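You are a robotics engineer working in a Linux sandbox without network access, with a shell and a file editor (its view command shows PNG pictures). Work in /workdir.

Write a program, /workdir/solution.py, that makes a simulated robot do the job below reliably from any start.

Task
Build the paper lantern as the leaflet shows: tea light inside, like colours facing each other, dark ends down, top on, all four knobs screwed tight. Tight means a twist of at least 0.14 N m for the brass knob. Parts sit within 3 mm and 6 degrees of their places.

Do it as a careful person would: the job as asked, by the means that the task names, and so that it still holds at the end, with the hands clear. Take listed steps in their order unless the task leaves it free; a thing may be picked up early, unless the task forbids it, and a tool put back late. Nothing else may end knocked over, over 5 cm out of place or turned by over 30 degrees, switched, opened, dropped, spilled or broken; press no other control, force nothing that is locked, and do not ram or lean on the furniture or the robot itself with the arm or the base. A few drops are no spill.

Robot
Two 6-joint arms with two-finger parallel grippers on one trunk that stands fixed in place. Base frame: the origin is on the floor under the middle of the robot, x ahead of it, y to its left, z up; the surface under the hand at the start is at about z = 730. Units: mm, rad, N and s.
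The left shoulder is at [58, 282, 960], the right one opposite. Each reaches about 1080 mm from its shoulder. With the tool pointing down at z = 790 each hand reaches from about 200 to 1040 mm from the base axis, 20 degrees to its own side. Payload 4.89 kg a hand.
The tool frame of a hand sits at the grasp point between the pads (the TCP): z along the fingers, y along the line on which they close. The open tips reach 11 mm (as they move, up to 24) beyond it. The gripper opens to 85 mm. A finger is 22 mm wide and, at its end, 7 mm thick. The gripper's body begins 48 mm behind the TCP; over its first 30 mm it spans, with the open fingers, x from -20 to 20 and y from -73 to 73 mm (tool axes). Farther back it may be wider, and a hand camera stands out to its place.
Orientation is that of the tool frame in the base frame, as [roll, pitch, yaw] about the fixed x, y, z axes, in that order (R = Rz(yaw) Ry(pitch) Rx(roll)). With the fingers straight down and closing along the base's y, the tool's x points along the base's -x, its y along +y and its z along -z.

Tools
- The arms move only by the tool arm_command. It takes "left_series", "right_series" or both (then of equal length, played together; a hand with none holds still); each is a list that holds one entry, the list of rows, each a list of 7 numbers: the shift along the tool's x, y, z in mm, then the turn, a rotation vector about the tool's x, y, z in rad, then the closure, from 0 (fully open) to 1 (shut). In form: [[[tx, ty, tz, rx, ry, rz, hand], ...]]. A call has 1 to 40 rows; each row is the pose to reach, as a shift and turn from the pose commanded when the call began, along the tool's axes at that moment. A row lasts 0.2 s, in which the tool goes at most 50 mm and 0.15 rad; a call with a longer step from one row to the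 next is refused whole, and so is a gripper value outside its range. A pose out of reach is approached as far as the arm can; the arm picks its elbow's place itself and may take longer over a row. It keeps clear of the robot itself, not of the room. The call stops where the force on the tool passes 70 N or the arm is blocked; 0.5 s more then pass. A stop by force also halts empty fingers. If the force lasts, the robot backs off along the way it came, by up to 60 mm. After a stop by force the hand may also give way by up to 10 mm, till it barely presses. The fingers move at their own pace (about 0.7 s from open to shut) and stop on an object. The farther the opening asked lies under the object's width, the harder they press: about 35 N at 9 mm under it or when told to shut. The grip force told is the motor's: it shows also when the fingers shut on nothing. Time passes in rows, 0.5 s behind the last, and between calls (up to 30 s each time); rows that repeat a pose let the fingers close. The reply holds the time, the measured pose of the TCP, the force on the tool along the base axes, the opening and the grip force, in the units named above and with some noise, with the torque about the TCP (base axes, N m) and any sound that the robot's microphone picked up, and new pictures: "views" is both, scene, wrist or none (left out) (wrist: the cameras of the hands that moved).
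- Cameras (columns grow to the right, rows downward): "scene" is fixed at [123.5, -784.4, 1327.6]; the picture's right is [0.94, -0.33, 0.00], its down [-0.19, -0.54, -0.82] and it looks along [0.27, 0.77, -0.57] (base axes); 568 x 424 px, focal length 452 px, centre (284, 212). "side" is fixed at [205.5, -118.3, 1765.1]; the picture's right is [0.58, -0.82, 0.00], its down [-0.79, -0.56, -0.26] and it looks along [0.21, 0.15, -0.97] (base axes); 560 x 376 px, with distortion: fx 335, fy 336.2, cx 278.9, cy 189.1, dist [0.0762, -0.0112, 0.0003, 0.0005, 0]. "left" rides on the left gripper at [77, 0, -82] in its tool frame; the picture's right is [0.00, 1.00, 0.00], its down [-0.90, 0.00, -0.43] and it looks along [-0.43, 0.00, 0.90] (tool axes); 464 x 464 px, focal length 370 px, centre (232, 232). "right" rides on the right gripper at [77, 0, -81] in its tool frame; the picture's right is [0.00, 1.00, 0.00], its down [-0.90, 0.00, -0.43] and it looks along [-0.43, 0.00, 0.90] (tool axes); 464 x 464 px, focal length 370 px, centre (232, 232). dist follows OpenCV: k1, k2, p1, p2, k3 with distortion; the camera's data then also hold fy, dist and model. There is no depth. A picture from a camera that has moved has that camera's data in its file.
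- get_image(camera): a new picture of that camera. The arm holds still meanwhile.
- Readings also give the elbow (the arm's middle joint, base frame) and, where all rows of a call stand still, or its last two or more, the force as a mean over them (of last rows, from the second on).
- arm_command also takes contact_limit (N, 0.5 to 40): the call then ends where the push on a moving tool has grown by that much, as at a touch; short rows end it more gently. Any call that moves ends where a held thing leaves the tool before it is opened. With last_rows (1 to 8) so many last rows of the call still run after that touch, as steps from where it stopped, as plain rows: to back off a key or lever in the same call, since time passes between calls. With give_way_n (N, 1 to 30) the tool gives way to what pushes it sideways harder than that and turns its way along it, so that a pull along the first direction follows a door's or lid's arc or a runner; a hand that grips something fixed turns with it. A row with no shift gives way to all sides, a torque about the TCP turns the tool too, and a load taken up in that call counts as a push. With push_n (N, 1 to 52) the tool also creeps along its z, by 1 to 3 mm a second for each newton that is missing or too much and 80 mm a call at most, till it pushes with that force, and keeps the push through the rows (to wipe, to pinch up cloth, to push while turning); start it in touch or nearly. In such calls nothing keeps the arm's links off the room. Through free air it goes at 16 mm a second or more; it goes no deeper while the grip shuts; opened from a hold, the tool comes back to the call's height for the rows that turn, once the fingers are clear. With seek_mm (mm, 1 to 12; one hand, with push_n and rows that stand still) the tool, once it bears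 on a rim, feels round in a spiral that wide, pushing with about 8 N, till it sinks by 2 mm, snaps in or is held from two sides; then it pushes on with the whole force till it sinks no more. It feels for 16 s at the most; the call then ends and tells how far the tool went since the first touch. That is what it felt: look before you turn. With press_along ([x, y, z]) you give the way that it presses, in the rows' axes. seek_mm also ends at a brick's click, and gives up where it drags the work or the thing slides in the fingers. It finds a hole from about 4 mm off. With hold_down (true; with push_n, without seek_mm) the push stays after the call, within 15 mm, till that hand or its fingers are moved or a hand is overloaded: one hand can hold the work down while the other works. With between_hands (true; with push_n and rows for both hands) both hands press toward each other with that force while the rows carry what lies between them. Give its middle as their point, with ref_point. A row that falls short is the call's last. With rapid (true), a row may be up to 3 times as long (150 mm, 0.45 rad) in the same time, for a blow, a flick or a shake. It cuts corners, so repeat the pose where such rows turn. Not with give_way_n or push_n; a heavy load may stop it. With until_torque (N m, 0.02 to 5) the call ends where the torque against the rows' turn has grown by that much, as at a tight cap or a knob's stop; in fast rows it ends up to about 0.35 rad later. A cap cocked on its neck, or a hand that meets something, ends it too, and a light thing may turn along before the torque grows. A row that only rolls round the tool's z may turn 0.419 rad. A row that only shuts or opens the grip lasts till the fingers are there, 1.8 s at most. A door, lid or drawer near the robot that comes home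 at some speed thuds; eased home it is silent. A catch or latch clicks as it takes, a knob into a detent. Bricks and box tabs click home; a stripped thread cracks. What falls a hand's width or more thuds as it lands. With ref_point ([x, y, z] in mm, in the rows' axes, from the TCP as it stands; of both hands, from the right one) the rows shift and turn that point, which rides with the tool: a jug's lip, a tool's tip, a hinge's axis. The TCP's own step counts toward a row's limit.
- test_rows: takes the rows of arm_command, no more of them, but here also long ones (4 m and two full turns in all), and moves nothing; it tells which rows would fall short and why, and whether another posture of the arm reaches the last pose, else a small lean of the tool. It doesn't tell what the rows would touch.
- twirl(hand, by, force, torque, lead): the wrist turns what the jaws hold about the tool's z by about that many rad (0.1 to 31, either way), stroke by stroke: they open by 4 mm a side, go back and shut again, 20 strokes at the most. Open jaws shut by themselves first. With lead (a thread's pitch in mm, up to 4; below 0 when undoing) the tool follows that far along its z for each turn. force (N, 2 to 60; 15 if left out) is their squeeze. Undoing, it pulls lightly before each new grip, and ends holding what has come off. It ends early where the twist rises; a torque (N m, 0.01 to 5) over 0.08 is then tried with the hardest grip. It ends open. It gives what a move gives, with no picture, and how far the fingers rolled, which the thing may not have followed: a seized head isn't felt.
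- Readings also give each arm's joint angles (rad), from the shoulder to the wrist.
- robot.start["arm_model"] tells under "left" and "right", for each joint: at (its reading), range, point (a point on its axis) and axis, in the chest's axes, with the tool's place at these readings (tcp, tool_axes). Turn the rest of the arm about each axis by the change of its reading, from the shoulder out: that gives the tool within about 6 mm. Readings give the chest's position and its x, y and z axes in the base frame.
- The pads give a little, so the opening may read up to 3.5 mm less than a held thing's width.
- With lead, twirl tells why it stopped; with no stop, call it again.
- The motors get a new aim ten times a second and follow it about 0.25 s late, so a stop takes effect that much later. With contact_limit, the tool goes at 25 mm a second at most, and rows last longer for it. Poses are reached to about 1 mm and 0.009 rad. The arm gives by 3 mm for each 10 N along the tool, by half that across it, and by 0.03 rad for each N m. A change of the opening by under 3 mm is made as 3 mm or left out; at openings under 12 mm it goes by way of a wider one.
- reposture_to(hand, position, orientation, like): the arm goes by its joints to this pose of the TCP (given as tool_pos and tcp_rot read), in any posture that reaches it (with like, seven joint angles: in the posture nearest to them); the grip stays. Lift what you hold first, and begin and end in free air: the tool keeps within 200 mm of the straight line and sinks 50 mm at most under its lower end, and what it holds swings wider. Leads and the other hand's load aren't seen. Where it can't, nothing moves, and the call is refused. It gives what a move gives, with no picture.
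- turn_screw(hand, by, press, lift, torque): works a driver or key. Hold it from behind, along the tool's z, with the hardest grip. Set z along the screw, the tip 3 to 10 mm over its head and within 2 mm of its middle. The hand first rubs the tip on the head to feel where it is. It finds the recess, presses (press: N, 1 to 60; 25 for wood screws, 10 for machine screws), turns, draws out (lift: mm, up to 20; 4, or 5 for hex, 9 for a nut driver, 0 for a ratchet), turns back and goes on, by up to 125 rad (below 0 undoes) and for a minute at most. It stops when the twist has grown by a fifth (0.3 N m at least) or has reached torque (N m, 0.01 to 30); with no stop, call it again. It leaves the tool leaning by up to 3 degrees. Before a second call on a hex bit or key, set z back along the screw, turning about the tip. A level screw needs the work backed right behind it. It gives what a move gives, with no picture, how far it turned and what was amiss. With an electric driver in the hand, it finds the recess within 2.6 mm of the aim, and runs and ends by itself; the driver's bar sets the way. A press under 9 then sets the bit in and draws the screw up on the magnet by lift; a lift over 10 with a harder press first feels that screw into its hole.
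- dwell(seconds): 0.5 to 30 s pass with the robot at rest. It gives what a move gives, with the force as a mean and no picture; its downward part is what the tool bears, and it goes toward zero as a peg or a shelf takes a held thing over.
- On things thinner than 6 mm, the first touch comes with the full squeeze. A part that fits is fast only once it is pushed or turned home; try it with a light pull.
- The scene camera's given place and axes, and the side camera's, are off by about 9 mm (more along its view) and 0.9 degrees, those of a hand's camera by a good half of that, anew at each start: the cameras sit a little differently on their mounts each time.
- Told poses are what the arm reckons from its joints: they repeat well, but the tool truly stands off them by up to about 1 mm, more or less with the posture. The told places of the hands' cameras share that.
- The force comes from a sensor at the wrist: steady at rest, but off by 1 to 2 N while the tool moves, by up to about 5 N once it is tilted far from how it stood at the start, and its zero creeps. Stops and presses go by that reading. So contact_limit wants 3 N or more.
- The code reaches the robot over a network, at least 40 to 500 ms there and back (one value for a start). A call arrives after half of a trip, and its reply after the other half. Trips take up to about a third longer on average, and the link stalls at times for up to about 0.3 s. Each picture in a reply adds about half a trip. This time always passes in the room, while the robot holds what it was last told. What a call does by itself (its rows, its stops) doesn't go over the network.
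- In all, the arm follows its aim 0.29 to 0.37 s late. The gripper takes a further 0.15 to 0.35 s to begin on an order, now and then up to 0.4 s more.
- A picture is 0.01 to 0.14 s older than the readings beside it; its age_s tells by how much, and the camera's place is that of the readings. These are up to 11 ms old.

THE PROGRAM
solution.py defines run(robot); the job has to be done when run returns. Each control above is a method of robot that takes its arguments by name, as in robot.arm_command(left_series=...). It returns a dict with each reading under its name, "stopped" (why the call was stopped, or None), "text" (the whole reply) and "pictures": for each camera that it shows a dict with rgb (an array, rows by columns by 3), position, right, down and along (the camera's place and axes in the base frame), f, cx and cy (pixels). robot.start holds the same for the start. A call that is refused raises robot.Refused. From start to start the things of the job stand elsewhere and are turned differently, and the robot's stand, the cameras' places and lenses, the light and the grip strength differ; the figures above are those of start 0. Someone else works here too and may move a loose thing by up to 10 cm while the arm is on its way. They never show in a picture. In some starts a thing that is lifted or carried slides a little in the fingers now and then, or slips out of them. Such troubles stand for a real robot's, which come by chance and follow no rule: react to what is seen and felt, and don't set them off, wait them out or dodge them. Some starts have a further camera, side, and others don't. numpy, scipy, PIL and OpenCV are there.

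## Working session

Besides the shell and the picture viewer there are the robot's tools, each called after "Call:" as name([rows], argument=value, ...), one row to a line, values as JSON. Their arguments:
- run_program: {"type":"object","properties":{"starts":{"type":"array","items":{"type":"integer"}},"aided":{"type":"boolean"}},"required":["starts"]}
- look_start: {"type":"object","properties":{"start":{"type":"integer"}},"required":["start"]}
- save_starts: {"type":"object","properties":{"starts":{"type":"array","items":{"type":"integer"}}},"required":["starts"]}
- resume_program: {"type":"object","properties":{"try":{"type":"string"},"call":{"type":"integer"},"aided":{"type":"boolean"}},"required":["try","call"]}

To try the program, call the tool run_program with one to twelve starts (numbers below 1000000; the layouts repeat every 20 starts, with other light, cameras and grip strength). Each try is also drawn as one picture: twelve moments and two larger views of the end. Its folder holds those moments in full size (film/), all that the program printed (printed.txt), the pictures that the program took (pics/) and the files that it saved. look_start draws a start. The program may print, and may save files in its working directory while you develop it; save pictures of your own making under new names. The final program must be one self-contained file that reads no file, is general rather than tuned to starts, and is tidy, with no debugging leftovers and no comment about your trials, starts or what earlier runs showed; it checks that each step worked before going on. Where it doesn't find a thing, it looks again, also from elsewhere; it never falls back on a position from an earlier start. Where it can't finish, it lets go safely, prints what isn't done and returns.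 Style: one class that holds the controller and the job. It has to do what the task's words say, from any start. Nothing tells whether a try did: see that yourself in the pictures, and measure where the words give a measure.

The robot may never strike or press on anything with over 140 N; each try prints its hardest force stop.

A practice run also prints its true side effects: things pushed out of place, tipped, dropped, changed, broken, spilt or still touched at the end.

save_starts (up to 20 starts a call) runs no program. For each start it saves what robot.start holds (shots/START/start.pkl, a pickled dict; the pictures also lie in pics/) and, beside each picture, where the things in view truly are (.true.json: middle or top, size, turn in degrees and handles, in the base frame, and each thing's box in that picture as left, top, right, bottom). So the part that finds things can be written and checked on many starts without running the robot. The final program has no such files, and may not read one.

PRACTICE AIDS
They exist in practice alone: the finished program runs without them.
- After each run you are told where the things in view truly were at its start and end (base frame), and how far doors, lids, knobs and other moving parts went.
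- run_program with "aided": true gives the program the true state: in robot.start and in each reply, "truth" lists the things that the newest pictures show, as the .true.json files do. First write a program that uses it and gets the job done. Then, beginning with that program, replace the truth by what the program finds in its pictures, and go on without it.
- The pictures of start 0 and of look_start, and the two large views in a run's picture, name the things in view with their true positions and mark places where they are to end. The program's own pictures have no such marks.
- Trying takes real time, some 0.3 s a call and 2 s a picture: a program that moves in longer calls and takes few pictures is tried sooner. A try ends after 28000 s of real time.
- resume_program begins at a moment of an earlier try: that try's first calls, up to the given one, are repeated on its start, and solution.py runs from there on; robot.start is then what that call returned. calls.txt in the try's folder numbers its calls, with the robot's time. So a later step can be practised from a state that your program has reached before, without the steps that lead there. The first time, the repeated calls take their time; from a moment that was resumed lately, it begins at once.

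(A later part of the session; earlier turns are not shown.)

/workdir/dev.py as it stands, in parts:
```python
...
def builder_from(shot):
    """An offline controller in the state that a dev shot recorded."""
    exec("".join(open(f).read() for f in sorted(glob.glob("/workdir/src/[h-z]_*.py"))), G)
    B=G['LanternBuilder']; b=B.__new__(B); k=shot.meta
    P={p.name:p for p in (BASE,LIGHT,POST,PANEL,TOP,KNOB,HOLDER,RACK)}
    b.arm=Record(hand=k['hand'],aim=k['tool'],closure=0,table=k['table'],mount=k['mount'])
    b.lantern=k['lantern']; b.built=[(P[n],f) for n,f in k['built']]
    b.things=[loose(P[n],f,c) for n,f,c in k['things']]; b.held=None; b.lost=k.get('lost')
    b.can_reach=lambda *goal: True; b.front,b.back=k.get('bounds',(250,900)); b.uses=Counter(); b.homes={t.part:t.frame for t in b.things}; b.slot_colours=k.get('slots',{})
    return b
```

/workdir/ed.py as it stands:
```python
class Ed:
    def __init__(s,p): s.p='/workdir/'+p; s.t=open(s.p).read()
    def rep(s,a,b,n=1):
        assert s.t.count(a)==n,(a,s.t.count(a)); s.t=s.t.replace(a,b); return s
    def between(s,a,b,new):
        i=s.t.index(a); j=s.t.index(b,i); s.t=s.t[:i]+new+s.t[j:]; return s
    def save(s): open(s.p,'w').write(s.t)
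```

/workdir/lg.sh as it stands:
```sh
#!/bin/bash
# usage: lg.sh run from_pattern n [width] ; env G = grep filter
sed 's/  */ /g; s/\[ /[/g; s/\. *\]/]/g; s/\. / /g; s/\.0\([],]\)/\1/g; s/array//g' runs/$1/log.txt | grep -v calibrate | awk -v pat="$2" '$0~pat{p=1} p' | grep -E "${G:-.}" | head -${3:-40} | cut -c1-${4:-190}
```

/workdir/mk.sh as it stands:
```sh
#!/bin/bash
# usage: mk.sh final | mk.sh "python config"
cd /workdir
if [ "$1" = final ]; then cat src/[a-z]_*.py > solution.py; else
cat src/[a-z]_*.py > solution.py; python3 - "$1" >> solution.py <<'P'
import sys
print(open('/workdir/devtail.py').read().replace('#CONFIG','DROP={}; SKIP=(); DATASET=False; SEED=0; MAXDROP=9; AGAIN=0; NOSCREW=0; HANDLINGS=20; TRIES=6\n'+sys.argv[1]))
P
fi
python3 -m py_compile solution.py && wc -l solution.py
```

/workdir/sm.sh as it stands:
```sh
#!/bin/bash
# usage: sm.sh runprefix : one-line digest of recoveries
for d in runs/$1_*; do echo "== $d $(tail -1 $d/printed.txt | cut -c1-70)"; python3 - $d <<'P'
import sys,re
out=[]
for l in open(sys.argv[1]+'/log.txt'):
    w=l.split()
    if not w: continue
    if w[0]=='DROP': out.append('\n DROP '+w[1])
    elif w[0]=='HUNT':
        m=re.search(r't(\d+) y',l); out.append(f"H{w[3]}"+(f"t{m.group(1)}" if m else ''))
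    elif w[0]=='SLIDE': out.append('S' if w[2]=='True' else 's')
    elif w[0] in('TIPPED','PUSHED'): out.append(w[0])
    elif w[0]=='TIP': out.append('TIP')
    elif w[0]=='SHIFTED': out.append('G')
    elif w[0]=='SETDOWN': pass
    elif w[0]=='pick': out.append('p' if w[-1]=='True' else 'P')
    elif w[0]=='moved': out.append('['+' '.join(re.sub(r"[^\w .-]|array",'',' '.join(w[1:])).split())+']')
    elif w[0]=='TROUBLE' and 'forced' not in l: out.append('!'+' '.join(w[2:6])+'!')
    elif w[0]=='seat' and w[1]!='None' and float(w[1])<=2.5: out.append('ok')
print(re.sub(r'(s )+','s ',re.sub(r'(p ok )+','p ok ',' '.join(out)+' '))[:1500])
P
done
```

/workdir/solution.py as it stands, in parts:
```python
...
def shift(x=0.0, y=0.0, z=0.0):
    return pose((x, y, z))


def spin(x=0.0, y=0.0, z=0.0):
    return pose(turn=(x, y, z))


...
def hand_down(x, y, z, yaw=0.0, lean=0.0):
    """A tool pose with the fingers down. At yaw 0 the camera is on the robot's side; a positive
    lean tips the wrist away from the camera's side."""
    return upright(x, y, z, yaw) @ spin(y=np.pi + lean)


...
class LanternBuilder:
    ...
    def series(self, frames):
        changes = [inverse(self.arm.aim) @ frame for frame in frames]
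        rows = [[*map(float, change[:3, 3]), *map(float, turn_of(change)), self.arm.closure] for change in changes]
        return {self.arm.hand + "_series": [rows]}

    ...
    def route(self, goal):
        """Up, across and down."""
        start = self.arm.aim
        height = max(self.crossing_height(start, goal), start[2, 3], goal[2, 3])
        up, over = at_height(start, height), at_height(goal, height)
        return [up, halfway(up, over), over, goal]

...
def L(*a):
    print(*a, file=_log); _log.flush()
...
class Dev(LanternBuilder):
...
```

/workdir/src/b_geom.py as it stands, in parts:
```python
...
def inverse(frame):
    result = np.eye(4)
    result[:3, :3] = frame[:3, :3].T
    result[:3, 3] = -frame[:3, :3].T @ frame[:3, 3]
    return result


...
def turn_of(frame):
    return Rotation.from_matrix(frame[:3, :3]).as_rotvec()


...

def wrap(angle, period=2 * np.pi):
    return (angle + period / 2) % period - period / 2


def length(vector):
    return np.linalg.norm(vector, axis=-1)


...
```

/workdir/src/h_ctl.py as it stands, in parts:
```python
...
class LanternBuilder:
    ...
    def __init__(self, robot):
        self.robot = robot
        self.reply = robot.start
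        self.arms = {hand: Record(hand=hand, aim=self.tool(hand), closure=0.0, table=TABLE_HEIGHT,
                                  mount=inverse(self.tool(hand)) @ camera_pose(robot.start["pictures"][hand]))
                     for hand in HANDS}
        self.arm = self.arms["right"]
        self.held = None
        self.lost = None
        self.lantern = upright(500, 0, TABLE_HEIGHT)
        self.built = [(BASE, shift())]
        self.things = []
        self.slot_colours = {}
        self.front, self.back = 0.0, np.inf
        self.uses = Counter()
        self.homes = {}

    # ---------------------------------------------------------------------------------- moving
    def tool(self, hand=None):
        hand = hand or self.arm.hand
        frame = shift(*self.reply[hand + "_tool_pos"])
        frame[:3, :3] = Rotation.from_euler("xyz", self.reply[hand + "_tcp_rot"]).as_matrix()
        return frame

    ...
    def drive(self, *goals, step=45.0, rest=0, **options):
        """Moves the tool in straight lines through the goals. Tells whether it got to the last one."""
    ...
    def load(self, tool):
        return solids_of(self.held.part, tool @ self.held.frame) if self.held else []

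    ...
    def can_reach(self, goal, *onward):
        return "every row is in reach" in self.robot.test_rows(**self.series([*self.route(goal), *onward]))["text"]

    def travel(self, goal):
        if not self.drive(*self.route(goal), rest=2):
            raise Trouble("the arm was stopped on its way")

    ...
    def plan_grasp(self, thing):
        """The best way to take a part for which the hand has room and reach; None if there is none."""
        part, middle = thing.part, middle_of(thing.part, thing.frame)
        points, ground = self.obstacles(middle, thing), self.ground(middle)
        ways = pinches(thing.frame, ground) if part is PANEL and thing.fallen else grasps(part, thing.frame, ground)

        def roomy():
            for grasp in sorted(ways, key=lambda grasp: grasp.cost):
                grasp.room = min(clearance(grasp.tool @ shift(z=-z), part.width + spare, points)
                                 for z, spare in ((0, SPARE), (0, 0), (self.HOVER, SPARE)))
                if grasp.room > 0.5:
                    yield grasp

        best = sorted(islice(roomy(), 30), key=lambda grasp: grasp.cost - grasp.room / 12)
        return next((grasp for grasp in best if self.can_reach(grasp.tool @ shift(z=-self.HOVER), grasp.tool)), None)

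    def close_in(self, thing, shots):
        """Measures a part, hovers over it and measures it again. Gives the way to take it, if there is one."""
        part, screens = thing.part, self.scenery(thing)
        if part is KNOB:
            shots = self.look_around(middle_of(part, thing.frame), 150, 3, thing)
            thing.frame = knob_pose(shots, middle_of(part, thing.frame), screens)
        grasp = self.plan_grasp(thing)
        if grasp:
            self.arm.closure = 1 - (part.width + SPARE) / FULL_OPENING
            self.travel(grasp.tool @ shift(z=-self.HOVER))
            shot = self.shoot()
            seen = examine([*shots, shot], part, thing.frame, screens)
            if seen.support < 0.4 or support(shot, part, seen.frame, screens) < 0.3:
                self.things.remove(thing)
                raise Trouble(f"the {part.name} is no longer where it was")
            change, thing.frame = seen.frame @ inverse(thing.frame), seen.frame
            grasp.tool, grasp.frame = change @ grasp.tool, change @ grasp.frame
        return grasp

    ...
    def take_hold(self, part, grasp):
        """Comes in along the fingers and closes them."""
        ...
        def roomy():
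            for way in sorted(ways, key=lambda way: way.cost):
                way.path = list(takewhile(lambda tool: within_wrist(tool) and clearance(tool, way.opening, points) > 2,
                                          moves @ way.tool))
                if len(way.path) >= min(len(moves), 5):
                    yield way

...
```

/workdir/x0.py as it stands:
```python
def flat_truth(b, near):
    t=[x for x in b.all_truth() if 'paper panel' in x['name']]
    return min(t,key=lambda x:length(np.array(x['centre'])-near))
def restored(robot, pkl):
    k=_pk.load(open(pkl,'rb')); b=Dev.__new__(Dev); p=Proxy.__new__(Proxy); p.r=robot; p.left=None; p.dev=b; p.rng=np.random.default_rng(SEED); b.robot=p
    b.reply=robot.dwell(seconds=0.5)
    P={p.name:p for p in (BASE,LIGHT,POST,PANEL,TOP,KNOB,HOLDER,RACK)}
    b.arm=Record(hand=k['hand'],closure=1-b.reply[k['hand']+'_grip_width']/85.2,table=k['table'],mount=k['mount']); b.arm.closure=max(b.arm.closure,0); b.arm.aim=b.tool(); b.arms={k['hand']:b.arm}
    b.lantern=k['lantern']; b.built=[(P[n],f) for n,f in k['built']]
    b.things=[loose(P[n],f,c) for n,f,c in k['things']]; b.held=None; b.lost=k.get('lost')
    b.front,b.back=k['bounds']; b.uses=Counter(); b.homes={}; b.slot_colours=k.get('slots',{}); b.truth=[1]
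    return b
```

Call:
run_program(starts=[40,42,51], aided=true)

```text
start 40: the program ran to its end; ended at 1041 s after 857 calls; force stops 0; side effects: none; picture: runs/045_start40/film.png
truly, at the start (base frame, mm): lantern base middle [368.0, -22.0, 802.0], turned -113.0 degrees; battery tea light middle [396.0, -275.0, 756.0], turned -93.0 degrees; grooved post middle [465.0, -203.0, 793.0], turned -93.0 degrees; grooved post middle [462.0, -253.0, 793.0], turned -93.0 degrees; grooved post middle [460.0, -303.0, 793.0], turned -93.0 degrees; grooved post middle [457.0, -353.0, 793.0], turned -93.0 degrees; orange paper panel middle [316.0, 176.0, 790.0], turned -87.0 degrees; pink paper panel middle [361.0, 178.0, 790.0], turned -87.0 degrees; orange paper panel middle [406.0, 180.0, 790.0], turned -87.0 degrees; pink paper panel middle [451.0, 182.0, 790.0], turned -87.0 degrees; lantern top middle [546.0, 3.0, 753.0], turned -92.0 degrees; brass knob middle [338.0, -197.0, 749.0], turned -93.0 degrees; brass knob middle [545.0, -250.0, 741.0], turned 116.0 degrees; brass knob middle [239.0, -392.0, 741.0], turned -152.0 degrees; brass knob middle [225.0, -326.0, 741.0], turned 133.0 degrees; panel holder middle [384.0, 179.0, 748.0], turned -87.0 degrees
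truly, at the end (base frame, mm): lantern base middle [369.0, -22.0, 802.0], turned -113.0 degrees; battery tea light middle [369.0, -22.0, 765.0], turned -121.0 degrees; grooved post middle [435.0, 4.0, 802.0], turned 157.0 degrees; grooved post middle [395.0, -88.0, 802.0], turned 157.0 degrees; grooved post middle [344.0, 44.0, 802.0], turned -114.0 degrees; grooved post middle [303.0, -48.0, 802.0], turned -113.0 degrees; orange paper panel middle [316.0, 176.0, 790.0], turned -87.0 degrees; pink paper panel middle [361.0, 178.0, 790.0], turned -87.0 degrees; orange paper panel middle [406.0, 180.0, 790.0], turned -87.0 degrees; pink paper panel middle [451.0, 182.0, 790.0], turned -87.0 degrees; lantern top middle [370.0, -22.0, 880.0], turned -113.0 degrees; brass knob middle [312.0, -137.0, 740.0], turned -70.0 degrees; brass knob middle [435.0, 4.0, 880.0], turned 77.0 degrees; brass knob middle [239.0, -392.0, 741.0], turned -152.0 degrees; brass knob middle [225.0, -326.0, 741.0], turned 133.0 degrees; orange t-shirt middle [600.0, 553.0, 766.0], its own corners (two of the hem, then the upper outer ends) [[605.0, 474.0, 735.0], [597.0, 546.0, 735.0], [699.0, 603.0, 735.0], [524.0, 498.0, 735.0]], the middle of its top edge [623.0, 637.0, 739.0], 21% lying open
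the tea light slipped out of the fingers; trying again
the post slipped out of the fingers; trying again
the post slipped out of the fingers; trying again
the top slipped out of the fingers; trying again
the knob slipped out of the fingers; trying again
there is no way to take the knob; trying again
the arm was stopped on its way; trying again
there is no way to take the knob; trying again
there is no way to take the knob; trying again
the arm was stopped on its way; giving up
Not done: knob, knob, knob

start 42: the program ran to its end; ended at 1386 s after 659 calls; force stops 0; side effects: none; picture: runs/045_start42/film.png
truly, at the start (base frame, mm): lantern base middle [428.0, -4.0, 802.0], turned -105.0 degrees; battery tea light middle [437.0, -230.0, 756.0], turned -90.0 degrees; grooved post middle [502.0, -155.0, 793.0], turned -90.0 degrees; grooved post middle [502.0, -205.0, 793.0], turned -90.0 degrees; grooved post middle [502.0, -255.0, 793.0], turned -90.0 degrees; grooved post middle [502.0, -305.0, 793.0], turned -90.0 degrees; orange paper panel middle [376.0, 270.0, 790.0], turned -98.0 degrees; pink paper panel middle [420.0, 264.0, 790.0], turned -98.0 degrees; orange paper panel middle [465.0, 257.0, 790.0], turned -98.0 degrees; pink paper panel middle [509.0, 251.0, 790.0], turned -98.0 degrees; lantern top middle [617.0, 79.0, 753.0], turned -96.0 degrees; brass knob middle [375.0, -155.0, 749.0], turned -90.0 degrees; brass knob middle [304.0, -273.0, 741.0], turned 97.0 degrees; brass knob middle [576.0, -240.0, 741.0], turned 60.0 degrees; brass knob middle [357.0, -383.0, 741.0], turned -13.0 degrees; panel holder middle [443.0, 261.0, 748.0], turned -98.0 degrees
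truly, at the end (base frame, mm): lantern base middle [428.0, -5.0, 802.0], turned -104.0 degrees; battery tea light middle [427.0, -5.0, 765.0], turned -100.0 degrees; grooved post middle [488.0, 31.0, 802.0], turned -104.0 degrees; grooved post middle [464.0, -66.0, 802.0], turned -14.0 degrees; grooved post middle [392.0, 56.0, 802.0], turned -14.0 degrees; grooved post middle [367.0, -41.0, 802.0], turned -104.0 degrees; orange paper panel middle [376.0, 270.0, 790.0], turned -98.0 degrees; pink paper panel middle [420.0, 264.0, 790.0], turned -98.0 degrees; orange paper panel middle [465.0, 257.0, 790.0], turned -98.0 degrees; pink paper panel middle [509.0, 251.0, 790.0], turned -98.0 degrees; lantern top middle [428.0, -6.0, 880.0], turned 76.0 degrees; brass knob middle [488.0, 31.0, 880.0], turned -117.0 degrees; brass knob middle [391.0, 56.0, 880.0], turned 94.0 degrees; brass knob middle [464.0, -66.0, 880.0], turned 36.0 degrees; brass knob middle [367.0, -41.0, 880.0], turned -6.0 degrees; panel holder middle [443.0, 261.0, 748.0], turned -98.0 degrees
the tea light is no longer where it was; trying again
the post slipped out of the fingers; trying again
the post slipped out of the fingers; trying again
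the top slipped out of the fingers; trying again
the knob slipped out of the fingers; trying again
the knob slipped out of the fingers; trying again
The lantern is built.

start 51: the program ran to its end; ended at 2463 s after 1538 calls; force stops 0; side effects: lantern knob3 on the floor; picture: runs/045_start51/film.png
truly, at the start (base frame, mm): lantern base middle [366.0, 78.0, 802.0], turned -93.0 degrees; battery tea light middle [387.0, -180.0, 756.0], turned -90.0 degrees; grooved post middle [452.0, -105.0, 793.0], turned -90.0 degrees; grooved post middle [452.0, -155.0, 793.0], turned -90.0 degrees; grooved post middle [452.0, -205.0, 793.0], turned -90.0 degrees; grooved post middle [452.0, -255.0, 793.0], turned -90.0 degrees; orange paper panel middle [322.0, 274.0, 790.0], turned -88.0 degrees; pink paper panel middle [367.0, 276.0, 790.0], turned -88.0 degrees; orange paper panel middle [412.0, 278.0, 790.0], turned -88.0 degrees; pink paper panel middle [457.0, 280.0, 790.0], turned -88.0 degrees; lantern top middle [544.0, 105.0, 753.0], turned -84.0 degrees; brass knob middle [325.0, -105.0, 749.0], turned -90.0 degrees; brass knob middle [539.0, -254.0, 741.0], turned -56.0 degrees; brass knob middle [532.0, -182.0, 741.0], turned 153.0 degrees; brass knob middle [265.0, -236.0, 741.0], turned 34.0 degrees; post holder middle [390.0, -180.0, 749.0], turned -90.0 degrees
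truly, at the end (base frame, mm): lantern base middle [367.0, 79.0, 802.0], turned -92.0 degrees; battery tea light middle [367.0, 79.0, 765.0], turned -93.0 degrees; grooved post middle [419.0, 127.0, 802.0], turned -2.0 degrees; grooved post middle [416.0, 28.0, 802.0], turned -2.0 degrees; grooved post middle [318.0, 131.0, 802.0], turned -2.0 degrees; grooved post middle [315.0, 30.0, 802.0], turned -92.0 degrees; orange paper panel middle [322.0, 274.0, 790.0], turned -88.0 degrees; pink paper panel middle [367.0, 276.0, 790.0], turned -88.0 degrees; orange paper panel middle [412.0, 278.0, 790.0], turned -88.0 degrees; pink paper panel middle [457.0, 280.0, 790.0], turned -88.0 degrees; lantern top middle [367.0, 79.0, 880.0], turned -92.0 degrees; brass knob middle [418.0, 127.0, 880.0], turned -104.0 degrees; brass knob middle [319.0, 131.0, 880.0], turned -72.0 degrees; brass knob middle [415.0, 27.0, 880.0], turned 144.0 degrees; brass knob middle [494.0, -1330.0, 10.0], turned -56.0 degrees; panel holder middle [390.0, 277.0, 748.0], turned -88.0 degrees
the tea light slipped out of the fingers; trying again
the post slipped out of the fingers; trying again
the fingers met something on the way to the post; trying again
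the fingers met something on the way to the post; trying again
the post slipped out of the fingers; trying again
the top slipped out of the fingers; trying again
the top is no longer where it was; trying again
the knob slipped out of the fingers; trying again
the knob slipped out of the fingers; trying again
the knob is no longer where it was; trying again
the arm was stopped on its way; trying again
the knob is no longer where it was; trying again
the knob is no longer where it was; trying again
the knob is no longer where it was; giving up
Not done: knob
```

```bash
cd /workdir; ./sm.sh 045
```

```text
== runs/045_start40 Not done: knob, knob, knob
p 
 DROP tea H0.94t0 p ok p 
 DROP post [top -0.3 2.1 0.2] H0.96t0 p ok p 
 DROP post H0.93t0 p ok p 
 DROP top H0.86t0 p ok p 
 DROP knob H0.62t86 H0.57t86 p !is no way to! !arm was stopped on! [lantern 1.8 1.1 0.3] H0.85t0 !is no way to! H0.82t0 !is no way to! !arm was stopped on! 
== runs/045_start42 The lantern is built.
!tea light is no! p ok p 
 DROP post H0.91t90 P H0.86t90 P H0.98t0 p ok p 
 DROP post H0.95t0 p ok p 
 DROP top H0.89t0 p ok p p p 
 DROP knob H0.88t0 p p 
 DROP knob [panel rack -2.3 -0.7 0.8] H0.84t0 p 
== runs/045_start51 Not done: knob
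p 
 DROP tea H0.95t21 p ok p 
 DROP post H0.88t90 P H0.88t90 P !fingers met something on! H0.85t90 P !fingers met something on! H0.87t90 P H0.98t180 p ok p 
 DROP post H0.97t0 p ok p 
 DROP top [post holder -0.1 8.5 0.2] H0.91 !top is no longer! H0.42 H0.86 p ok p 
 DROP knob [post holder -0.3 -8.5 -0.5] H0.87t0 p p p 
 DROP knob H0.60t0 H0.51t0 p H0.50t0 H0.59t0 H0.56t0 H0.45t0 H0.33t0 H0.53t0 H0.46t0 H0.44t0 H0.72t0 !knob is no longer! H0.42t0 H0.69t0 !arm was stopped on! H0.34t0 H0.47t86 H0.60t0 H0.50t0 H0.57t0 H0.44t0 H0.30t0 H0.54t0 H0.47t0 H0.46t0 H0.67t0 !knob is no longer! H0.52t0 H0.54t0 [lantern 2. 0.3 -0.1] H0.59t0 H0.51t0 H0.53t0 H0.44t0 H0.28t0 H0.51t0 H0.45t0 H0.51t0 H0.68t0 !knob is no longer! H0.53t0 H0.67t0 !knob is no longer! 
```

```bash
cd /workdir && ./lg.sh 045_start40 "DROP knob" 62 165
```

```text
DROP knob at [437 -37 920] base [369 -22]
STEP knob None right t 679.4 cpu 66
 shot 82 sight_seat/look t=682.4 [444 1 943] -0.40
 shot 83 sight_seat/look t=686.5 [440 13 944] 0.89
 lantern True [0.18 -0.43] -0.9 sup 0.59
 seat None 1.4:0.09 2.6:0.11 7.8:0.04 13.2:0.06 15.5:0.07 19.6:0.09
 HUNT s87 sup 0.62 n 89 m 2.0 [312 -137 739] axis [0.68 0.73 0.03] ny 0.14 TRUE [312, -137, 740] t86 y-70.0
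 HUNT s91 sup 0.57 n 85 m 2.2 [312 -137 739] axis [-0.68 0.67 0.3 ] ny 0.56 TRUE [312, -137, 740] t86 y-70.0
 shot 92 look_up/look t=742.9 [577 -249 946] -0.00
 shot 96 close_in t=760.8 [545 -250 802] -0.00
 examine [-0 -0 0] sup 0.76 [0.82, 0.77, 0.73, 0.87]
 pick [544.6 -249.8 729.4] tool [544.6 -249.8 757.4] [-0 0 -1] yaw -0.00 room 15.0 cost 0.0 True
 shot 97 line_up t=774.0 [457 -5 936] -0.40
 load knob [-0.1 -0.1 0.2] [-0 1 -0] TRUE [0 -0.3 -0.6] tilt 0
 lantern True [0.29 -0.4 ] -10.1 sup 0.60
 stop enter_rods/lower t=782.6 [434.4 3.9 896.8] goal [434.3 3.7 893] F [-0.4, -1.3, 0.7] w 20.4 touch 
 shot 98 sight_seat/look t=817.0 [444 -1 944] -0.41
 shot 99 sight_seat/look t=821.1 [441 12 944] 0.89
 lantern True [0.22 -0.16] -1.3 sup 0.58
 seat 4.1 4.1:0.81
STEP knob None right t 821.1 cpu 82
 shot 100 look_up/look t=825.3 [259 -325 946] -0.00
TROUBLE there is no way to take the knob fetch/take 
STEP knob None left t 841.4 cpu 87
 stop hunt/look_around/travel t=881.4 [268.6 -393.2 1010.6] goal [268.6 -400.6 1010.8] F [-0.1, 0.9, 0.6] w 85.2 REACH? 
TROUBLE the arm was stopped on its way fetch/take/locate/hunt/look_around/travel 
STEP knob None left t 881.4 cpu 87
 moved ('lantern', ([1.8, 1.1]), 0.3)
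 HUNT s108 sup 0.85 n 141 m 3.0 [225 -326 739] axis [0 0.03 1] ny 0.03 TRUE [225, -326, 741] t0 y133.0
TROUBLE there is no way to take the knob fetch/take 
STEP knob None right t 925.2 cpu 98
 HUNT s115 sup 0.82 n 149 m 3.0 [225 -325 740] axis [-0.01 0.03 1] ny 0.03 TRUE [225, -326, 741] t0 y133.0
TROUBLE there is no way to take the knob fetch/take 
STEP knob None left t 995.2 cpu 110
 stop hunt/look_around/travel t=1034.8 [270.2 -393.6 1010.7] goal [268.8 -400.6 1010.8] F [-0.5, 0.5, 1.9] w 85.2 REACH? 
TROUBLE the arm was stopped on its way fetch/take/locate/hunt/look_around/travel 
```

```bash
cd /workdir && G='HUNT|pick|stop|TROUBLE|examine|SET|DROP|moved' ./lg.sh 045_start51 "DROP post" 46 175
```

```text
DROP post at [432 29 907] base [366 78]
 HUNT s38 sup 0.88 n 727 m 3.3 [489 -55 739] axis [0.89 -0.46 0] ny 0.02 TRUE [489, -55, 739] t90 y-117.0
 examine [-0.3 -0.1 0.2] sup 0.89 [0.94, 0.85, 0.86, 0.92, 1]
 pick [439.9 -29.7 739.1] tool [519.9 -70.9 756] [-0 -0 -1] yaw -0.48 room 11.0 cost 6.7 False
 stop set_down t=289.1 [546.4 -42 756] goal [546 -41.9 743.5] F [0.1, -0.2, 0.2] w 17.9 touch 
 SETDOWN [546 -42 730] yaw -0.00 foot 0.4
 HUNT s43 sup 0.88 n 703 m 3.4 [511 -42 739] axis [-1 0 0] ny 0.00 TRUE [511, -42, 739] t90 y-90.0
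 examine [-0 0 0.3] sup 0.89 [0.93, 0.83, 0.89, 0.89, 0.96]
 pick [566.1 -42.2 739.4] tool [458.7 -41.9 756.6] [0.71 -0 -0.71] yaw -0.00 room 0.8 cost 4.0 False
 stop take_hold t=331.7 [452.5 -41.2 761.4] goal [460.1 -41.9 755.2] F [0.4, -0.5, -0.5] w 35.3 touch 
TROUBLE the fingers met something on the way to the post fetch/take/take_hold 
 HUNT s50 sup 0.85 n 703 m 3.3 [511 -42 739] axis [1 -0 0] ny 0.01 TRUE [511, -42, 739] t90 y-90.0
 examine [-0 0.1 0.3] sup 0.86 [0.93, 0.84, 0.87, 0.83, 0.94]
 pick [566.1 -42.2 738.8] tool [458.7 -41.9 756.5] [0.71 -0 -0.71] yaw -0.00 room 1.2 cost 4.0 False
 stop take_hold t=386.0 [453.2 -41.6 761.6] goal [460.1 -41.9 755] F [0.2, -0.7, -0.2] w 35.3 touch 
TROUBLE the fingers met something on the way to the post fetch/take/take_hold 
 HUNT s57 sup 0.87 n 696 m 3.4 [511 -42 739] axis [1 -0 0] ny 0.00 TRUE [511, -42, 739] t90 y-90.0
 examine [0 -0.1 -0.3] sup 0.88 [0.98, 0.84, 0.88, 0.87, 0.94]
 pick [566.3 -42.3 739.4] tool [458.9 -42 756.3] [0.71 -0 -0.7 ] yaw -0.00 room 1.8 cost 4.0 False
 stop take_hold t=440.1 [459.6 -41.8 755.6] goal [460.3 -42 754.9] F [0.2, -0.7, 0.5] w 35.7 touch 
 stop set_down t=457.3 [546.5 -23.1 838.2] goal [546.7 -23.2 826.4] F [-0.5, -0.9, -1.2] w 17.9 touch 
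 SETDOWN [547 -42 730] yaw 1.57 foot -0.2
 HUNT s62 sup 0.98 n 790 m 3.3 [547 -42 785] axis [-0 -0 1] ny 0.00 TRUE [547, -42, 785] t180 y0.0
 examine [-0 -0.1 -0] sup 0.98 [0.99, 0.97, 1, 0.99, 0.98]
 pick [547.4 -42.3 730] tool [547.2 -42.4 830] [0 0 -1] yaw 0.01 room 15.0 cost 0.0 True
 stop slide_home t=529.3 [419.1 126.7 847.1] goal [418.7 126.4 841.4] F [-0.5, 0.1, 0.6] w 17.9 touch 
 examine [-0.1 -0 0.4] sup 0.84 [0.87, 0.84]
 pick [452.3 -154.9 738.1] tool [452.3 -154.9 838.1] [-0 0 -1] yaw -1.57 room 15.0 cost 0.2 True
 stop slide_home t=584.1 [415.4 26.9 862.7] goal [415.1 27 857] F [-0.4, 0, 1] w 17.9 touch 
 examine [-0 -0 0.1] sup 0.85 [0.85, 0.9]
 pick [452.1 -205.3 737.9] tool [452.1 -205.3 837.9] [-0 0 -1] yaw -1.57 room 15.0 cost 0.2 True
 stop line_up/travel t=619.0 [452.3 -205.6 962.4] goal [318.3 130.4 1007.1] F [-0.3, 0.1, -0.4] w 0.0 forced: left the tool 
TROUBLE the post slipped out of the fingers enter/line_up/travel (forced)
DROP post at [453 -206 862] base [367 79]
 HUNT s79 sup 0.97 n 782 m 3.0 [451 -205 793] axis [0 0 1] ny 0.00 TRUE [452, -205, 793] t0 y-90.0
 examine [0.1 0.1 -0.2] sup 0.95 [1, 0.94, 1, 0.98, 0.88]
 pick [451.4 -205.2 738] tool [451.5 -205 838] [-0 -0 -1] yaw -1.56 room 15.0 cost 0.2 True
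 stop slide_home t=696.5 [318.2 130.7 847.1] goal [318.4 130.5 841.5] F [-0.4, 0, 1.2] w 17.9 touch 
 examine [0 -0.2 0.4] sup 0.92 [0.92, 0.95]
 pick [451.8 -255.2 738.1] tool [451.8 -255.2 838.1] [-0 -0 -1] yaw 0.00 room 15.0 cost 0.0 True
 stop slide_home t=749.2 [314.3 30.1 846.9] goal [314.3 30.4 841.7] F [-0.2, 0.6, 0.9] w 17.9 touch 
 examine [0.1 -0.2 0.8] sup 0.92 [0.94, 0.96]
 pick [543.5 105.8 729.9] tool [543.5 105.8 773.9] [-0 0 -1] yaw -1.47 room 13.9 cost 0.2 True
 stop line_up/travel t=788.9 [543.2 105.4 940.4] goal [366.1 48.2 940.4] F [0.4, 0.3, -1.4] w 0.0 forced: left the tool 
TROUBLE the top slipped out of the fingers enter/line_up/travel (forced)
DROP top at [543 106 896] base [367 79]
```

```bash
cd /workdir && grep -n -i -E "pan|shoulder|lean" old3/h_ctl.py old3/c_parts.py 2>/dev/null | head -20; python3 - <<'E'
import pickle,glob,json,numpy as np
np.set_printoptions(precision=2,suppress=True,linewidth=150)
d=sorted(glob.glob('/workdir/shots/*'))
s=pickle.load(open(d[0]+'/start.pkl','rb'))
m=s['arm_model']['right']
print(m if not isinstance(m,dict) else '\n'.join(f'{k}: {v}' for k,v in m.items()))
for x in d:
    ks={}
    for f in glob.glob(x+'/**/*.true.json',recursive=True):
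        j=json.load(open(f)); j=j if isinstance(j,list) else j.get('things',j)
        for t in j:
            if 'knob' in t['name']: ks[tuple(t['centre'])]=1
    print(x.split('/')[-1],sorted((round(np.hypot(k[0]-58,k[1]+282)),int(k[0]),int(k[1])) for k in ks)[:2],end='; ')
E
```

```text
old3/c_parts.py:6:# height at which it is taken with a leaning hand), height, and peek (where it is held, from its
old3/c_parts.py:12:POST_HEIGHT, PANEL_HEIGHT, PLATE_HEIGHT, HANDLE_HEIGHT = 110.0, 104.0, 8.0, 46.0
old3/c_parts.py:44:def panel_model():
old3/c_parts.py:45:    head = [path([(-44, y, PANEL_HEIGHT), (44, y, PANEL_HEIGHT)], 2.5) for y in (-1.15, 1.15)]
old3/c_parts.py:46:    rest = [path([(-44, y, PANEL_HEIGHT), (-44, y, 0), (44, y, 0), (44, y, PANEL_HEIGHT)], 4) for y in (-1.15, 1.15)]
old3/c_parts.py:47:    ends = [path([(x, -1, z), (x, 1, z)], 0.3, 0.4) for x in (-44, 44) for z in (0, PANEL_HEIGHT)]
old3/c_parts.py:48:    return model([*head, *rest, *ends], blocks=[block(44, 1.15, 0, PANEL_HEIGHT)], marks=head, period=np.pi,
old3/c_parts.py:49:                 name="panel", width=2.3, grip=PANEL_HEIGHT - 4, height=PANEL_HEIGHT, peek=(0, 25, 135))
old3/c_parts.py:81:                 period=np.pi, name="panel rack")
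old3/c_parts.py:84:BASE, LIGHT, POST, PANEL, TOP = base_model(), light_model(), post_model(), panel_model(), top_model()
old3/c_parts.py:86:FULL_RACK = assembly([(RACK, shift()), *((PANEL, slot) for slot in RACK_SLOTS)], np.pi)
old3/c_parts.py:97:            *(step("left", PANEL, spin(z=k * np.pi / 2) @ shift(0, 50, BASE_HEIGHT), colour) for k, colour in sides),
old3/c_parts.py:108:CAMERA_LEAN = 0.445
old3/c_parts.py:111:def hand_down(x, y, z, yaw=0.0, lean=0.0):
old3/c_parts.py:113:    lean tips the wrist away from the camera's side."""
old3/c_parts.py:114:    return upright(x, y, z, yaw) @ spin(y=np.pi + lean)
old3/c_parts.py:121:def hand_lean(tool):
old3/c_parts.py:125:def viewpoint(target, height, yaw=0.0, lean=CAMERA_LEAN):
old3/c_parts.py:127:    tool = hand_down(0, 0, height, yaw, lean)
old3/c_parts.py:128:    eye, along = apply(tool, CAMERA_PLACE), tool[:3, :3] @ (-np.sin(CAMERA_LEAN), 0, np.cos(CAMERA_LEAN))
at: [0.08709, -0.07034, 0.0, 1.80258, 1.73049, 1.57027, 0.08692]
range: [[-2.96706, 2.96706], [-1.65806, 1.95477], [0.0, 0.0], [0.03491, 2.86234], [-1.15192, 4.76475], [-2.96706, 2.96706], [-3.05433, 3.05433]]
point: [[60.0, -420.0, 0.0], [48.0, -282.5, 0.0], [48.0, -282.5, 0.0], [29.6, -415.6, 423.9], [415.1, -382.0, 360.9], [404.0, -255.5, 360.9], [503.5, -246.7, 260.7]]
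axis: [[0.0, 0.0, 1.0], [-0.0869, 0.9962, 0.0], [0.0, 0.0, 0.0], [-0.0869, 0.9962, 0.0], [0.0869, -0.9962, 0.0], [-0.9962, -0.0869, 0.0018], [-0.0019, 0.0003, -1.0]]
slides: [False, False, False, False, False, False, False]
tcp: [503.2, -246.7, 118.7]
tool_axes: [[-1.0, -0.0002, 0.0019], [-0.0002, 1.0, 0.0003], [-0.0019, 0.0003, -1.0]]
0 [(173, 225, -326), (212, 239, -392)]; 1 [(245, 298, -231), (334, 368, -159)]; 10 [(290, 348, -295), (375, 425, -205)]; 11 [(212, 265, -236), (320, 325, -105)]; 12 [(334, 391, -304), (337, 392, -236)]; 13 [(384, 442, -265), (411, 456, -180)]; 14 [(367, 423, -321), (409, 422, -96)]; 15 [(222, 278, -313), (251, 281, -166)]; 16 [(322, 379, -302), (350, 325, -55)]; 17 [(245, 297, -227), (293, 351, -269)]; 18 [(238, 295, -264), (326, 375, -205)]; 19 [(298, 347, -210), (407, 425, -105)]; 2 [(246, 304, -273), (316, 357, -383)]; 3 [(341, 352, -455), (368, 425, -255)]; 4 [(419, 433, -94), (583, 636, -208)]; 5 [(344, 387, -383), (405, 435, -430)]; 6 [(219, 250, -387), (268, 325, -255)]; 7 [(332, 389, -253), (399, 445, -381)]; 8 [(230, 280, -344), (243, 298, -242)]; 9 [(239, 287, -215), (341, 375, -155)]; 
```

```bash
cd /workdir && G='HUNT|pick|stop|TROUBLE|examine|SET|DROP|moved' ./lg.sh 045_start51 "DROP top" 30 175;  G='HUNT|pick|stop|TROUBLE|examine|SET|DROP|moved|shot' ./lg.sh 045_start42 "STEP tea" 10 175
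```

```text
DROP top at [543 106 896] base [367 79]
 moved ('post holder', ([-0.1, 8.5]), 0.2)
 HUNT s96 sup 0.91 n 1246 m 2.6 [543 104 752] axis [-0 -0 1] ny 0.00 
 examine [0 0 0] sup 0.72 [0.88, 0.98, 0.89, 0.92, 0.03]
TROUBLE the top is no longer where it was fetch/take/close_in 
 HUNT s103 sup 0.42 n 562 m 1.3 [526 52 750] axis [-0.11 -0.01 0.99] ny 0.11 
 HUNT s107 sup 0.86 n 1222 m 2.4 [532 53 752] axis [-0 0 1] ny 0.00 
 examine [0.1 0 0.1] sup 0.85 [0.87, 0.95, 0.9, 0.8, 0.87]
 pick [532 53.1 729.2] tool [532 53.2 773.2] [0 -0 -1] yaw -1.43 room 13.1 cost 0.2 True
 stop slide_home t=927.3 [367.5 78.7 900.3] goal [367.6 79.1 894.1] F [-0.7, 0.3, -0.1] w 13.7 touch 
 examine [0.2 -0.1 -0.1] sup 0.73 [0.81, 0.77, 0.74, 0.83]
 pick [324.7 -105.1 737.7] tool [324.7 -105.1 765.7] [-0 -0 -1] yaw 1.57 room 7.8 cost 0.2 True
 stop line_up/travel t=982.2 [324.9 -105.2 914.1] goal [444.5 125.6 936.4] F [-0.4, 0.1, 0] w 0.0 forced: left the tool 
TROUBLE the knob slipped out of the fingers enter/line_up/travel (forced)
DROP knob at [325 -105 886] base [368 79]
 moved ('post holder', ([-0.3, -8.5]), -0.5)
 HUNT s122 sup 0.87 n 162 m 2.8 [325 -106 748] axis [-0.04 -0.02 1] ny 0.01 TRUE [325, -105, 749] t0 y-90.0
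 examine [0 -0 0] sup 0.74 [0.79, 0.79, 0.75, 0.79]
 pick [325.2 -105.4 737.5] tool [325.2 -105.4 765.5] [-0 0 -1] yaw -0.00 room 7.8 cost 0.0 True
 stop enter_rods/lower t=1058.8 [418.9 126.6 897.1] goal [419.1 126.5 893.7] F [-0.6, 0.3, 0.9] w 20.9 touch 
 examine [0 -0 0] sup 0.72 [0.78, 0.71, 0.68, 0.79]
 pick [532.4 -182.1 729.3] tool [532.4 -182.1 757.3] [-0 0 -1] yaw -0.00 room 15.0 cost 0.0 True
 stop enter_rods/lower t=1144.4 [415.3 26.9 896.7] goal [414.8 26.9 894.1] F [-0.5, -0.1, 1.2] w 20.5 touch 
 examine [0 0 0.1] sup 0.69 [0.77, 0.78, 0.69, 0.67]
 pick [264.7 -236.2 729.3] tool [264.7 -236.2 757.3] [-0 0 -1] yaw -0.00 room 15.0 cost 0.0 True
 stop take_hold t=1212.6 [264.9 -236.1 760] goal [264.7 -236.2 755.3] F [-0.6, 0.3, 0.6] w 39.5 REACH? 
 stop line_up/travel t=1223.6 [287.8 -126.4 956.6] goal [343.8 129.4 941.5] F [-0.5, -0.3, 0.3] w 0.0 forced: left the tool 
TROUBLE the knob slipped out of the fingers enter/line_up/travel (forced)
DROP knob at [288 -126 924] base [367 78]
 HUNT s148 sup 0.60 n 85 m 1.6 [292 29 738] axis [0.68 0.6 0.43] ny 0.70 TRUE [415, 27, 880] t0 y144.0
 shot 19 look_up/look t=111.0 [471 -230 947] 0.00
 shot 20 close_in t=116.2 [437 -230 813] 0.00
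 examine [0 -0 -0] sup 0.42 [1, 0]
TROUBLE the tea light is no longer where it was fetch/take/close_in 
 shot 21 look_up/survey/look t=126.1 [471 -230 1087] -0.01
 shot 22 look_up/look t=129.9 [446 -284 948] 0.00
 shot 23 close_in t=134.6 [411 -284 813] 0.00
 examine [0.1 -0 0.7] sup 0.97 [1, 0.97]
 pick [411.7 -284.1 738.5] tool [411.7 -284.1 768.5] [-0 0 -1] yaw -0.00 room 15.0 cost 0.0 True
 shot 24 line_up t=149.6 [428 -4 947] -0.25
```

```bash
cd /workdir && cat > x5.py <<'E'
def run(robot):
    b=Dev(robot); b.arm.closure=0.54; seen=set()
    for (x,y) in ((225,-326),(239,-392),(265,-236),(200,-280),(200,-150),(220,-480)):
        for yaw in (0,1.57,-1.57,2.3):
            out=[]
            for tip in (0,0.26,0.52,0.79):
                g=shift(x,y,745)@spin(y=tip)@hand_down(0,0,12,yaw)
                t=robot.test_rows(**b.series([*b.route(g@shift(z=-45)),g@shift(z=2)]))['text']
                out.append('ok' if 'every row is in reach' in t else '--')
                if out[-1]!='ok' and len(seen)<40:
                    import re; key=re.sub(r'[\d.]+','#',t)[-200:]
                    if key not in seen: seen.add(key); L('     ',x,y,yaw,tip,t[:420])
            L(x,y,yaw,*out)
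E
./mk.sh "" && cat x5.py >> solution.py
```

```text
2159 solution.py
```

Call:
run_program(starts=[40], aided=true)

```text
start 40: the program ran to its end; ended at 19 s after 96 calls; force stops 0; side effects: none; picture: runs/046_start40/film.png
truly, at the start (base frame, mm): lantern base middle [368.0, -22.0, 802.0], turned -113.0 degrees; battery tea light middle [396.0, -275.0, 756.0], turned -93.0 degrees; grooved post middle [465.0, -203.0, 793.0], turned -93.0 degrees; grooved post middle [462.0, -253.0, 793.0], turned -93.0 degrees; grooved post middle [460.0, -303.0, 793.0], turned -93.0 degrees; grooved post middle [457.0, -353.0, 793.0], turned -93.0 degrees; orange paper panel middle [316.0, 176.0, 790.0], turned -87.0 degrees; pink paper panel middle [361.0, 178.0, 790.0], turned -87.0 degrees; orange paper panel middle [406.0, 180.0, 790.0], turned -87.0 degrees; pink paper panel middle [451.0, 182.0, 790.0], turned -87.0 degrees; lantern top middle [546.0, 3.0, 753.0], turned -92.0 degrees; brass knob middle [338.0, -197.0, 749.0], turned -93.0 degrees; brass knob middle [545.0, -250.0, 741.0], turned 116.0 degrees; brass knob middle [239.0, -392.0, 741.0], turned -152.0 degrees; brass knob middle [225.0, -326.0, 741.0], turned 133.0 degrees; panel holder middle [384.0, 179.0, 748.0], turned -87.0 degrees
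truly, at the end (base frame, mm): lantern base middle [368.0, -22.0, 802.0], turned -113.0 degrees; battery tea light middle [396.0, -275.0, 756.0], turned -93.0 degrees; grooved post middle [465.0, -203.0, 793.0], turned -93.0 degrees; grooved post middle [462.0, -253.0, 793.0], turned -93.0 degrees; grooved post middle [460.0, -303.0, 793.0], turned -93.0 degrees; grooved post middle [457.0, -353.0, 793.0], turned -93.0 degrees; orange paper panel middle [316.0, 176.0, 790.0], turned -87.0 degrees; pink paper panel middle [361.0, 178.0, 790.0], turned -87.0 degrees; orange paper panel middle [406.0, 180.0, 790.0], turned -87.0 degrees; pink paper panel middle [451.0, 182.0, 790.0], turned -87.0 degrees; lantern top middle [546.0, 3.0, 753.0], turned -92.0 degrees; brass knob middle [338.0, -197.0, 749.0], turned -93.0 degrees; brass knob middle [545.0, -250.0, 741.0], turned 116.0 degrees; brass knob middle [239.0, -392.0, 741.0], turned -152.0 degrees; brass knob middle [225.0, -326.0, 741.0], turned 133.0 degrees; panel holder middle [384.0, 179.0, 748.0], turned -87.0 degrees
```

```bash
cd /workdir; grep -v '^      ' runs/046_start40/log.txt | paste - - - -; grep '^      ' runs/046_start40/log.txt | head -6 | cut -c1-430
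```

```text
225 -326 0 -- -- ok ok	225 -326 1.57 -- -- ok ok	225 -326 -1.57 -- -- ok ok	225 -326 2.3 -- -- ok ok
239 -392 0 -- -- ok ok	239 -392 1.57 -- -- ok ok	239 -392 -1.57 -- -- ok ok	239 -392 2.3 -- -- ok ok
265 -236 0 -- ok ok ok	265 -236 1.57 -- ok ok ok	265 -236 -1.57 -- ok ok ok	265 -236 2.3 -- ok ok ok
200 -280 0 -- -- ok ok	200 -280 1.57 -- -- -- ok	200 -280 -1.57 -- -- -- ok	200 -280 2.3 -- -- -- ok
200 -150 0 ok ok ok ok	200 -150 1.57 -- -- -- ok	200 -150 -1.57 -- -- -- ok	200 -150 2.3 -- -- -- ok
220 -480 0 -- -- ok ok	220 -480 1.57 -- -- ok ok	220 -480 -1.57 -- -- ok ok	220 -480 2.3 -- -- ok ok
      225 -326 0 0 right hand would fall short: row 4, 5 (row 4: the arm would meet the robot's body; short by 143.0 mm and 0.0 rad; another posture of the arm reaches the last pose)
      225 -326 0 0.26 right hand would fall short: row 5 (row 5: the arm would meet the robot's body; short by 40.0 mm and 0.0 rad; no clear posture reaches the last pose from here; it does with the tool turned by [-0.244, 0.0, 0.07] rad about the base axes)
      225 -326 1.57 0 right hand would fall short: row 4, 5 (row 4: the arm would meet the robot's body; short by 200.0 mm and 0.0 rad; no clear posture reaches the last pose from here; it does with the tool turned by [-0.367, 0.367, 0.0] rad about the base axes)
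      225 -326 -1.57 0 right hand would fall short: row 4, 5 (row 4: the arm would meet the robot's body; short by 200.0 mm and 0.0 rad; no clear posture reaches the last pose from here; it does with the tool turned by [0.0, 0.524, 0.0] rad about the base axes)
      225 -326 -1.57 0.26 right hand would fall short: row 5 (row 5: the arm would meet the robot's body; short by 40.0 mm and 0.0 rad; no clear posture reaches the last pose from here; it does with the tool turned by [0.0, 0.262, 0.0] rad about the base axes)
      225 -326 2.3 0.26 right hand would fall short: row 5 (row 5: the arm would meet the robot's body; short by 40.0 mm and 0.0 rad; no clear posture reaches the last pose from here; it does with the tool turned by [0.175, -0.192, -0.052] rad about the base axes)
```

```bash
cd /workdir && python3 - <<'E'
from ed import Ed
e=Ed('src/h_ctl.py')
e.between('''        best = sorted(islice(roomy(), 30), key=lambda grasp: grasp.cost - grasp.room / 12)''','    def close_in(','''        def drawback(grasp):
            repeats = sum(apart(grasp.tool, tool) < 12 for tool in self.tried_grasps)
            return grasp.cost + 2 * repeats - grasp.room / 12 - min(grasp.room, 6) / 4

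        candidates, too_far = roomy(), []
        while batch := sorted(islice(candidates, 40), key=drawback):
            for grasp in batch:
                if sum(grasp.tool[:3, 2] @ way > 0.985 for way in too_far) < 4:
                    if self.can_reach(grasp.tool @ shift(z=-self.HOVER), grasp.tool @ shift(z=4)):
                        return grasp
                    too_far.append(grasp.tool[:3, 2])
        return None

''')
e.rep("        self.homes = {}\n","        self.tried_grasps = []\n        self.homes = {}\n")
e.rep('''            self.things.remove(thing)
            self.take_hold(thing.part, grasp)
''','''            self.things.remove(thing)
            self.tried_grasps.append(grasp.tool)
            self.take_hold(thing.part, grasp)
''')
e.rep('''        self.lost = None
        self.built.append''','''        self.lost, self.tried_grasps = None, []
        self.built.append''')
e.rep('''        if not self.drive(*self.route(goal), rest=2):
''','''        if not self.drive(*self.route(goal), rest=2) and (self.reply["stopped"] or apart(self.tool(), goal) > 15):
''')
e.save()
e=Ed('src/b_geom.py')
e.rep('''def wrap(''','''def apart(first, second):
    """How much two poses differ, in mm; a turn counts on a lever of 60 mm."""
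    change = inverse(first) @ second
    return length(change[:3, 3]) + 60 * length(turn_of(change))


def wrap(''').save()
e=Ed('x0.py'); e.rep("b.homes={}","b.homes={}; b.tried_grasps=[]").save()
e=Ed('dev.py'); e.rep("b.uses=Counter();","b.uses=Counter(); b.tried_grasps=[];").save()
E
./mk.sh final; awk 'length>120{print FILENAME": "FNR": "length}' src/*.py; python3 -m pyflakes solution.py 2>&1 | head; python3 --version; grep -c "REACH" runs/045*/log.txt; grep -h "REACH" runs/04[0-5]*/log.txt runs/037*/log.txt | head -5 | cut -c1-200
```

```text
2038 solution.py
src/c_parts.py: 120: 122
src/g_plan.py: 56: 124
src/g_plan.py: 66: 125
src/g_plan.py: 86: 125
src/g_plan.py: 206: 123
src/h_ctl.py: 254: 121
src/h_ctl.py: 501: 122
src/h_ctl.py: 716: 122
src/h_ctl.py: 853: 124
python3.13: No module named pyflakes
Python 3.13.15
runs/045_start40/log.txt:2
runs/045_start42/log.txt:0
runs/045_start51/log.txt:2
    stop hunt/look_around/travel t=881.4 [ 268.6 -393.2 1010.6] goal [ 268.6 -400.6 1010.8] F [-0.1, 0.9, 0.6] w 85.2 REACH? 
    stop hunt/look_around/travel t=1034.8 [ 270.2 -393.6 1010.7] goal [ 268.8 -400.6 1010.8] F [-0.5, 0.5, 1.9] w 85.2 REACH? 
    stop take_hold t=1212.6 [ 264.9 -236.1  760. ] goal [ 264.7 -236.2  755.3] F [-0.6, 0.3, 0.6] w 39.5 REACH? 
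    stop close_in/look_around/travel t=1727.8 [ 447.4 -852.4  849.2] goal [ 446.4 -852.5  849.4] F [-0.3, 0.2, 0.5] w 85.1 REACH? 
    stop use/park/travel t=4028.7 [ 664.7  -91.8 1021. ] goal [ 480.  450. 1080.] F [0.4, -2.1, 0.1] w 85.3 REACH? 
```

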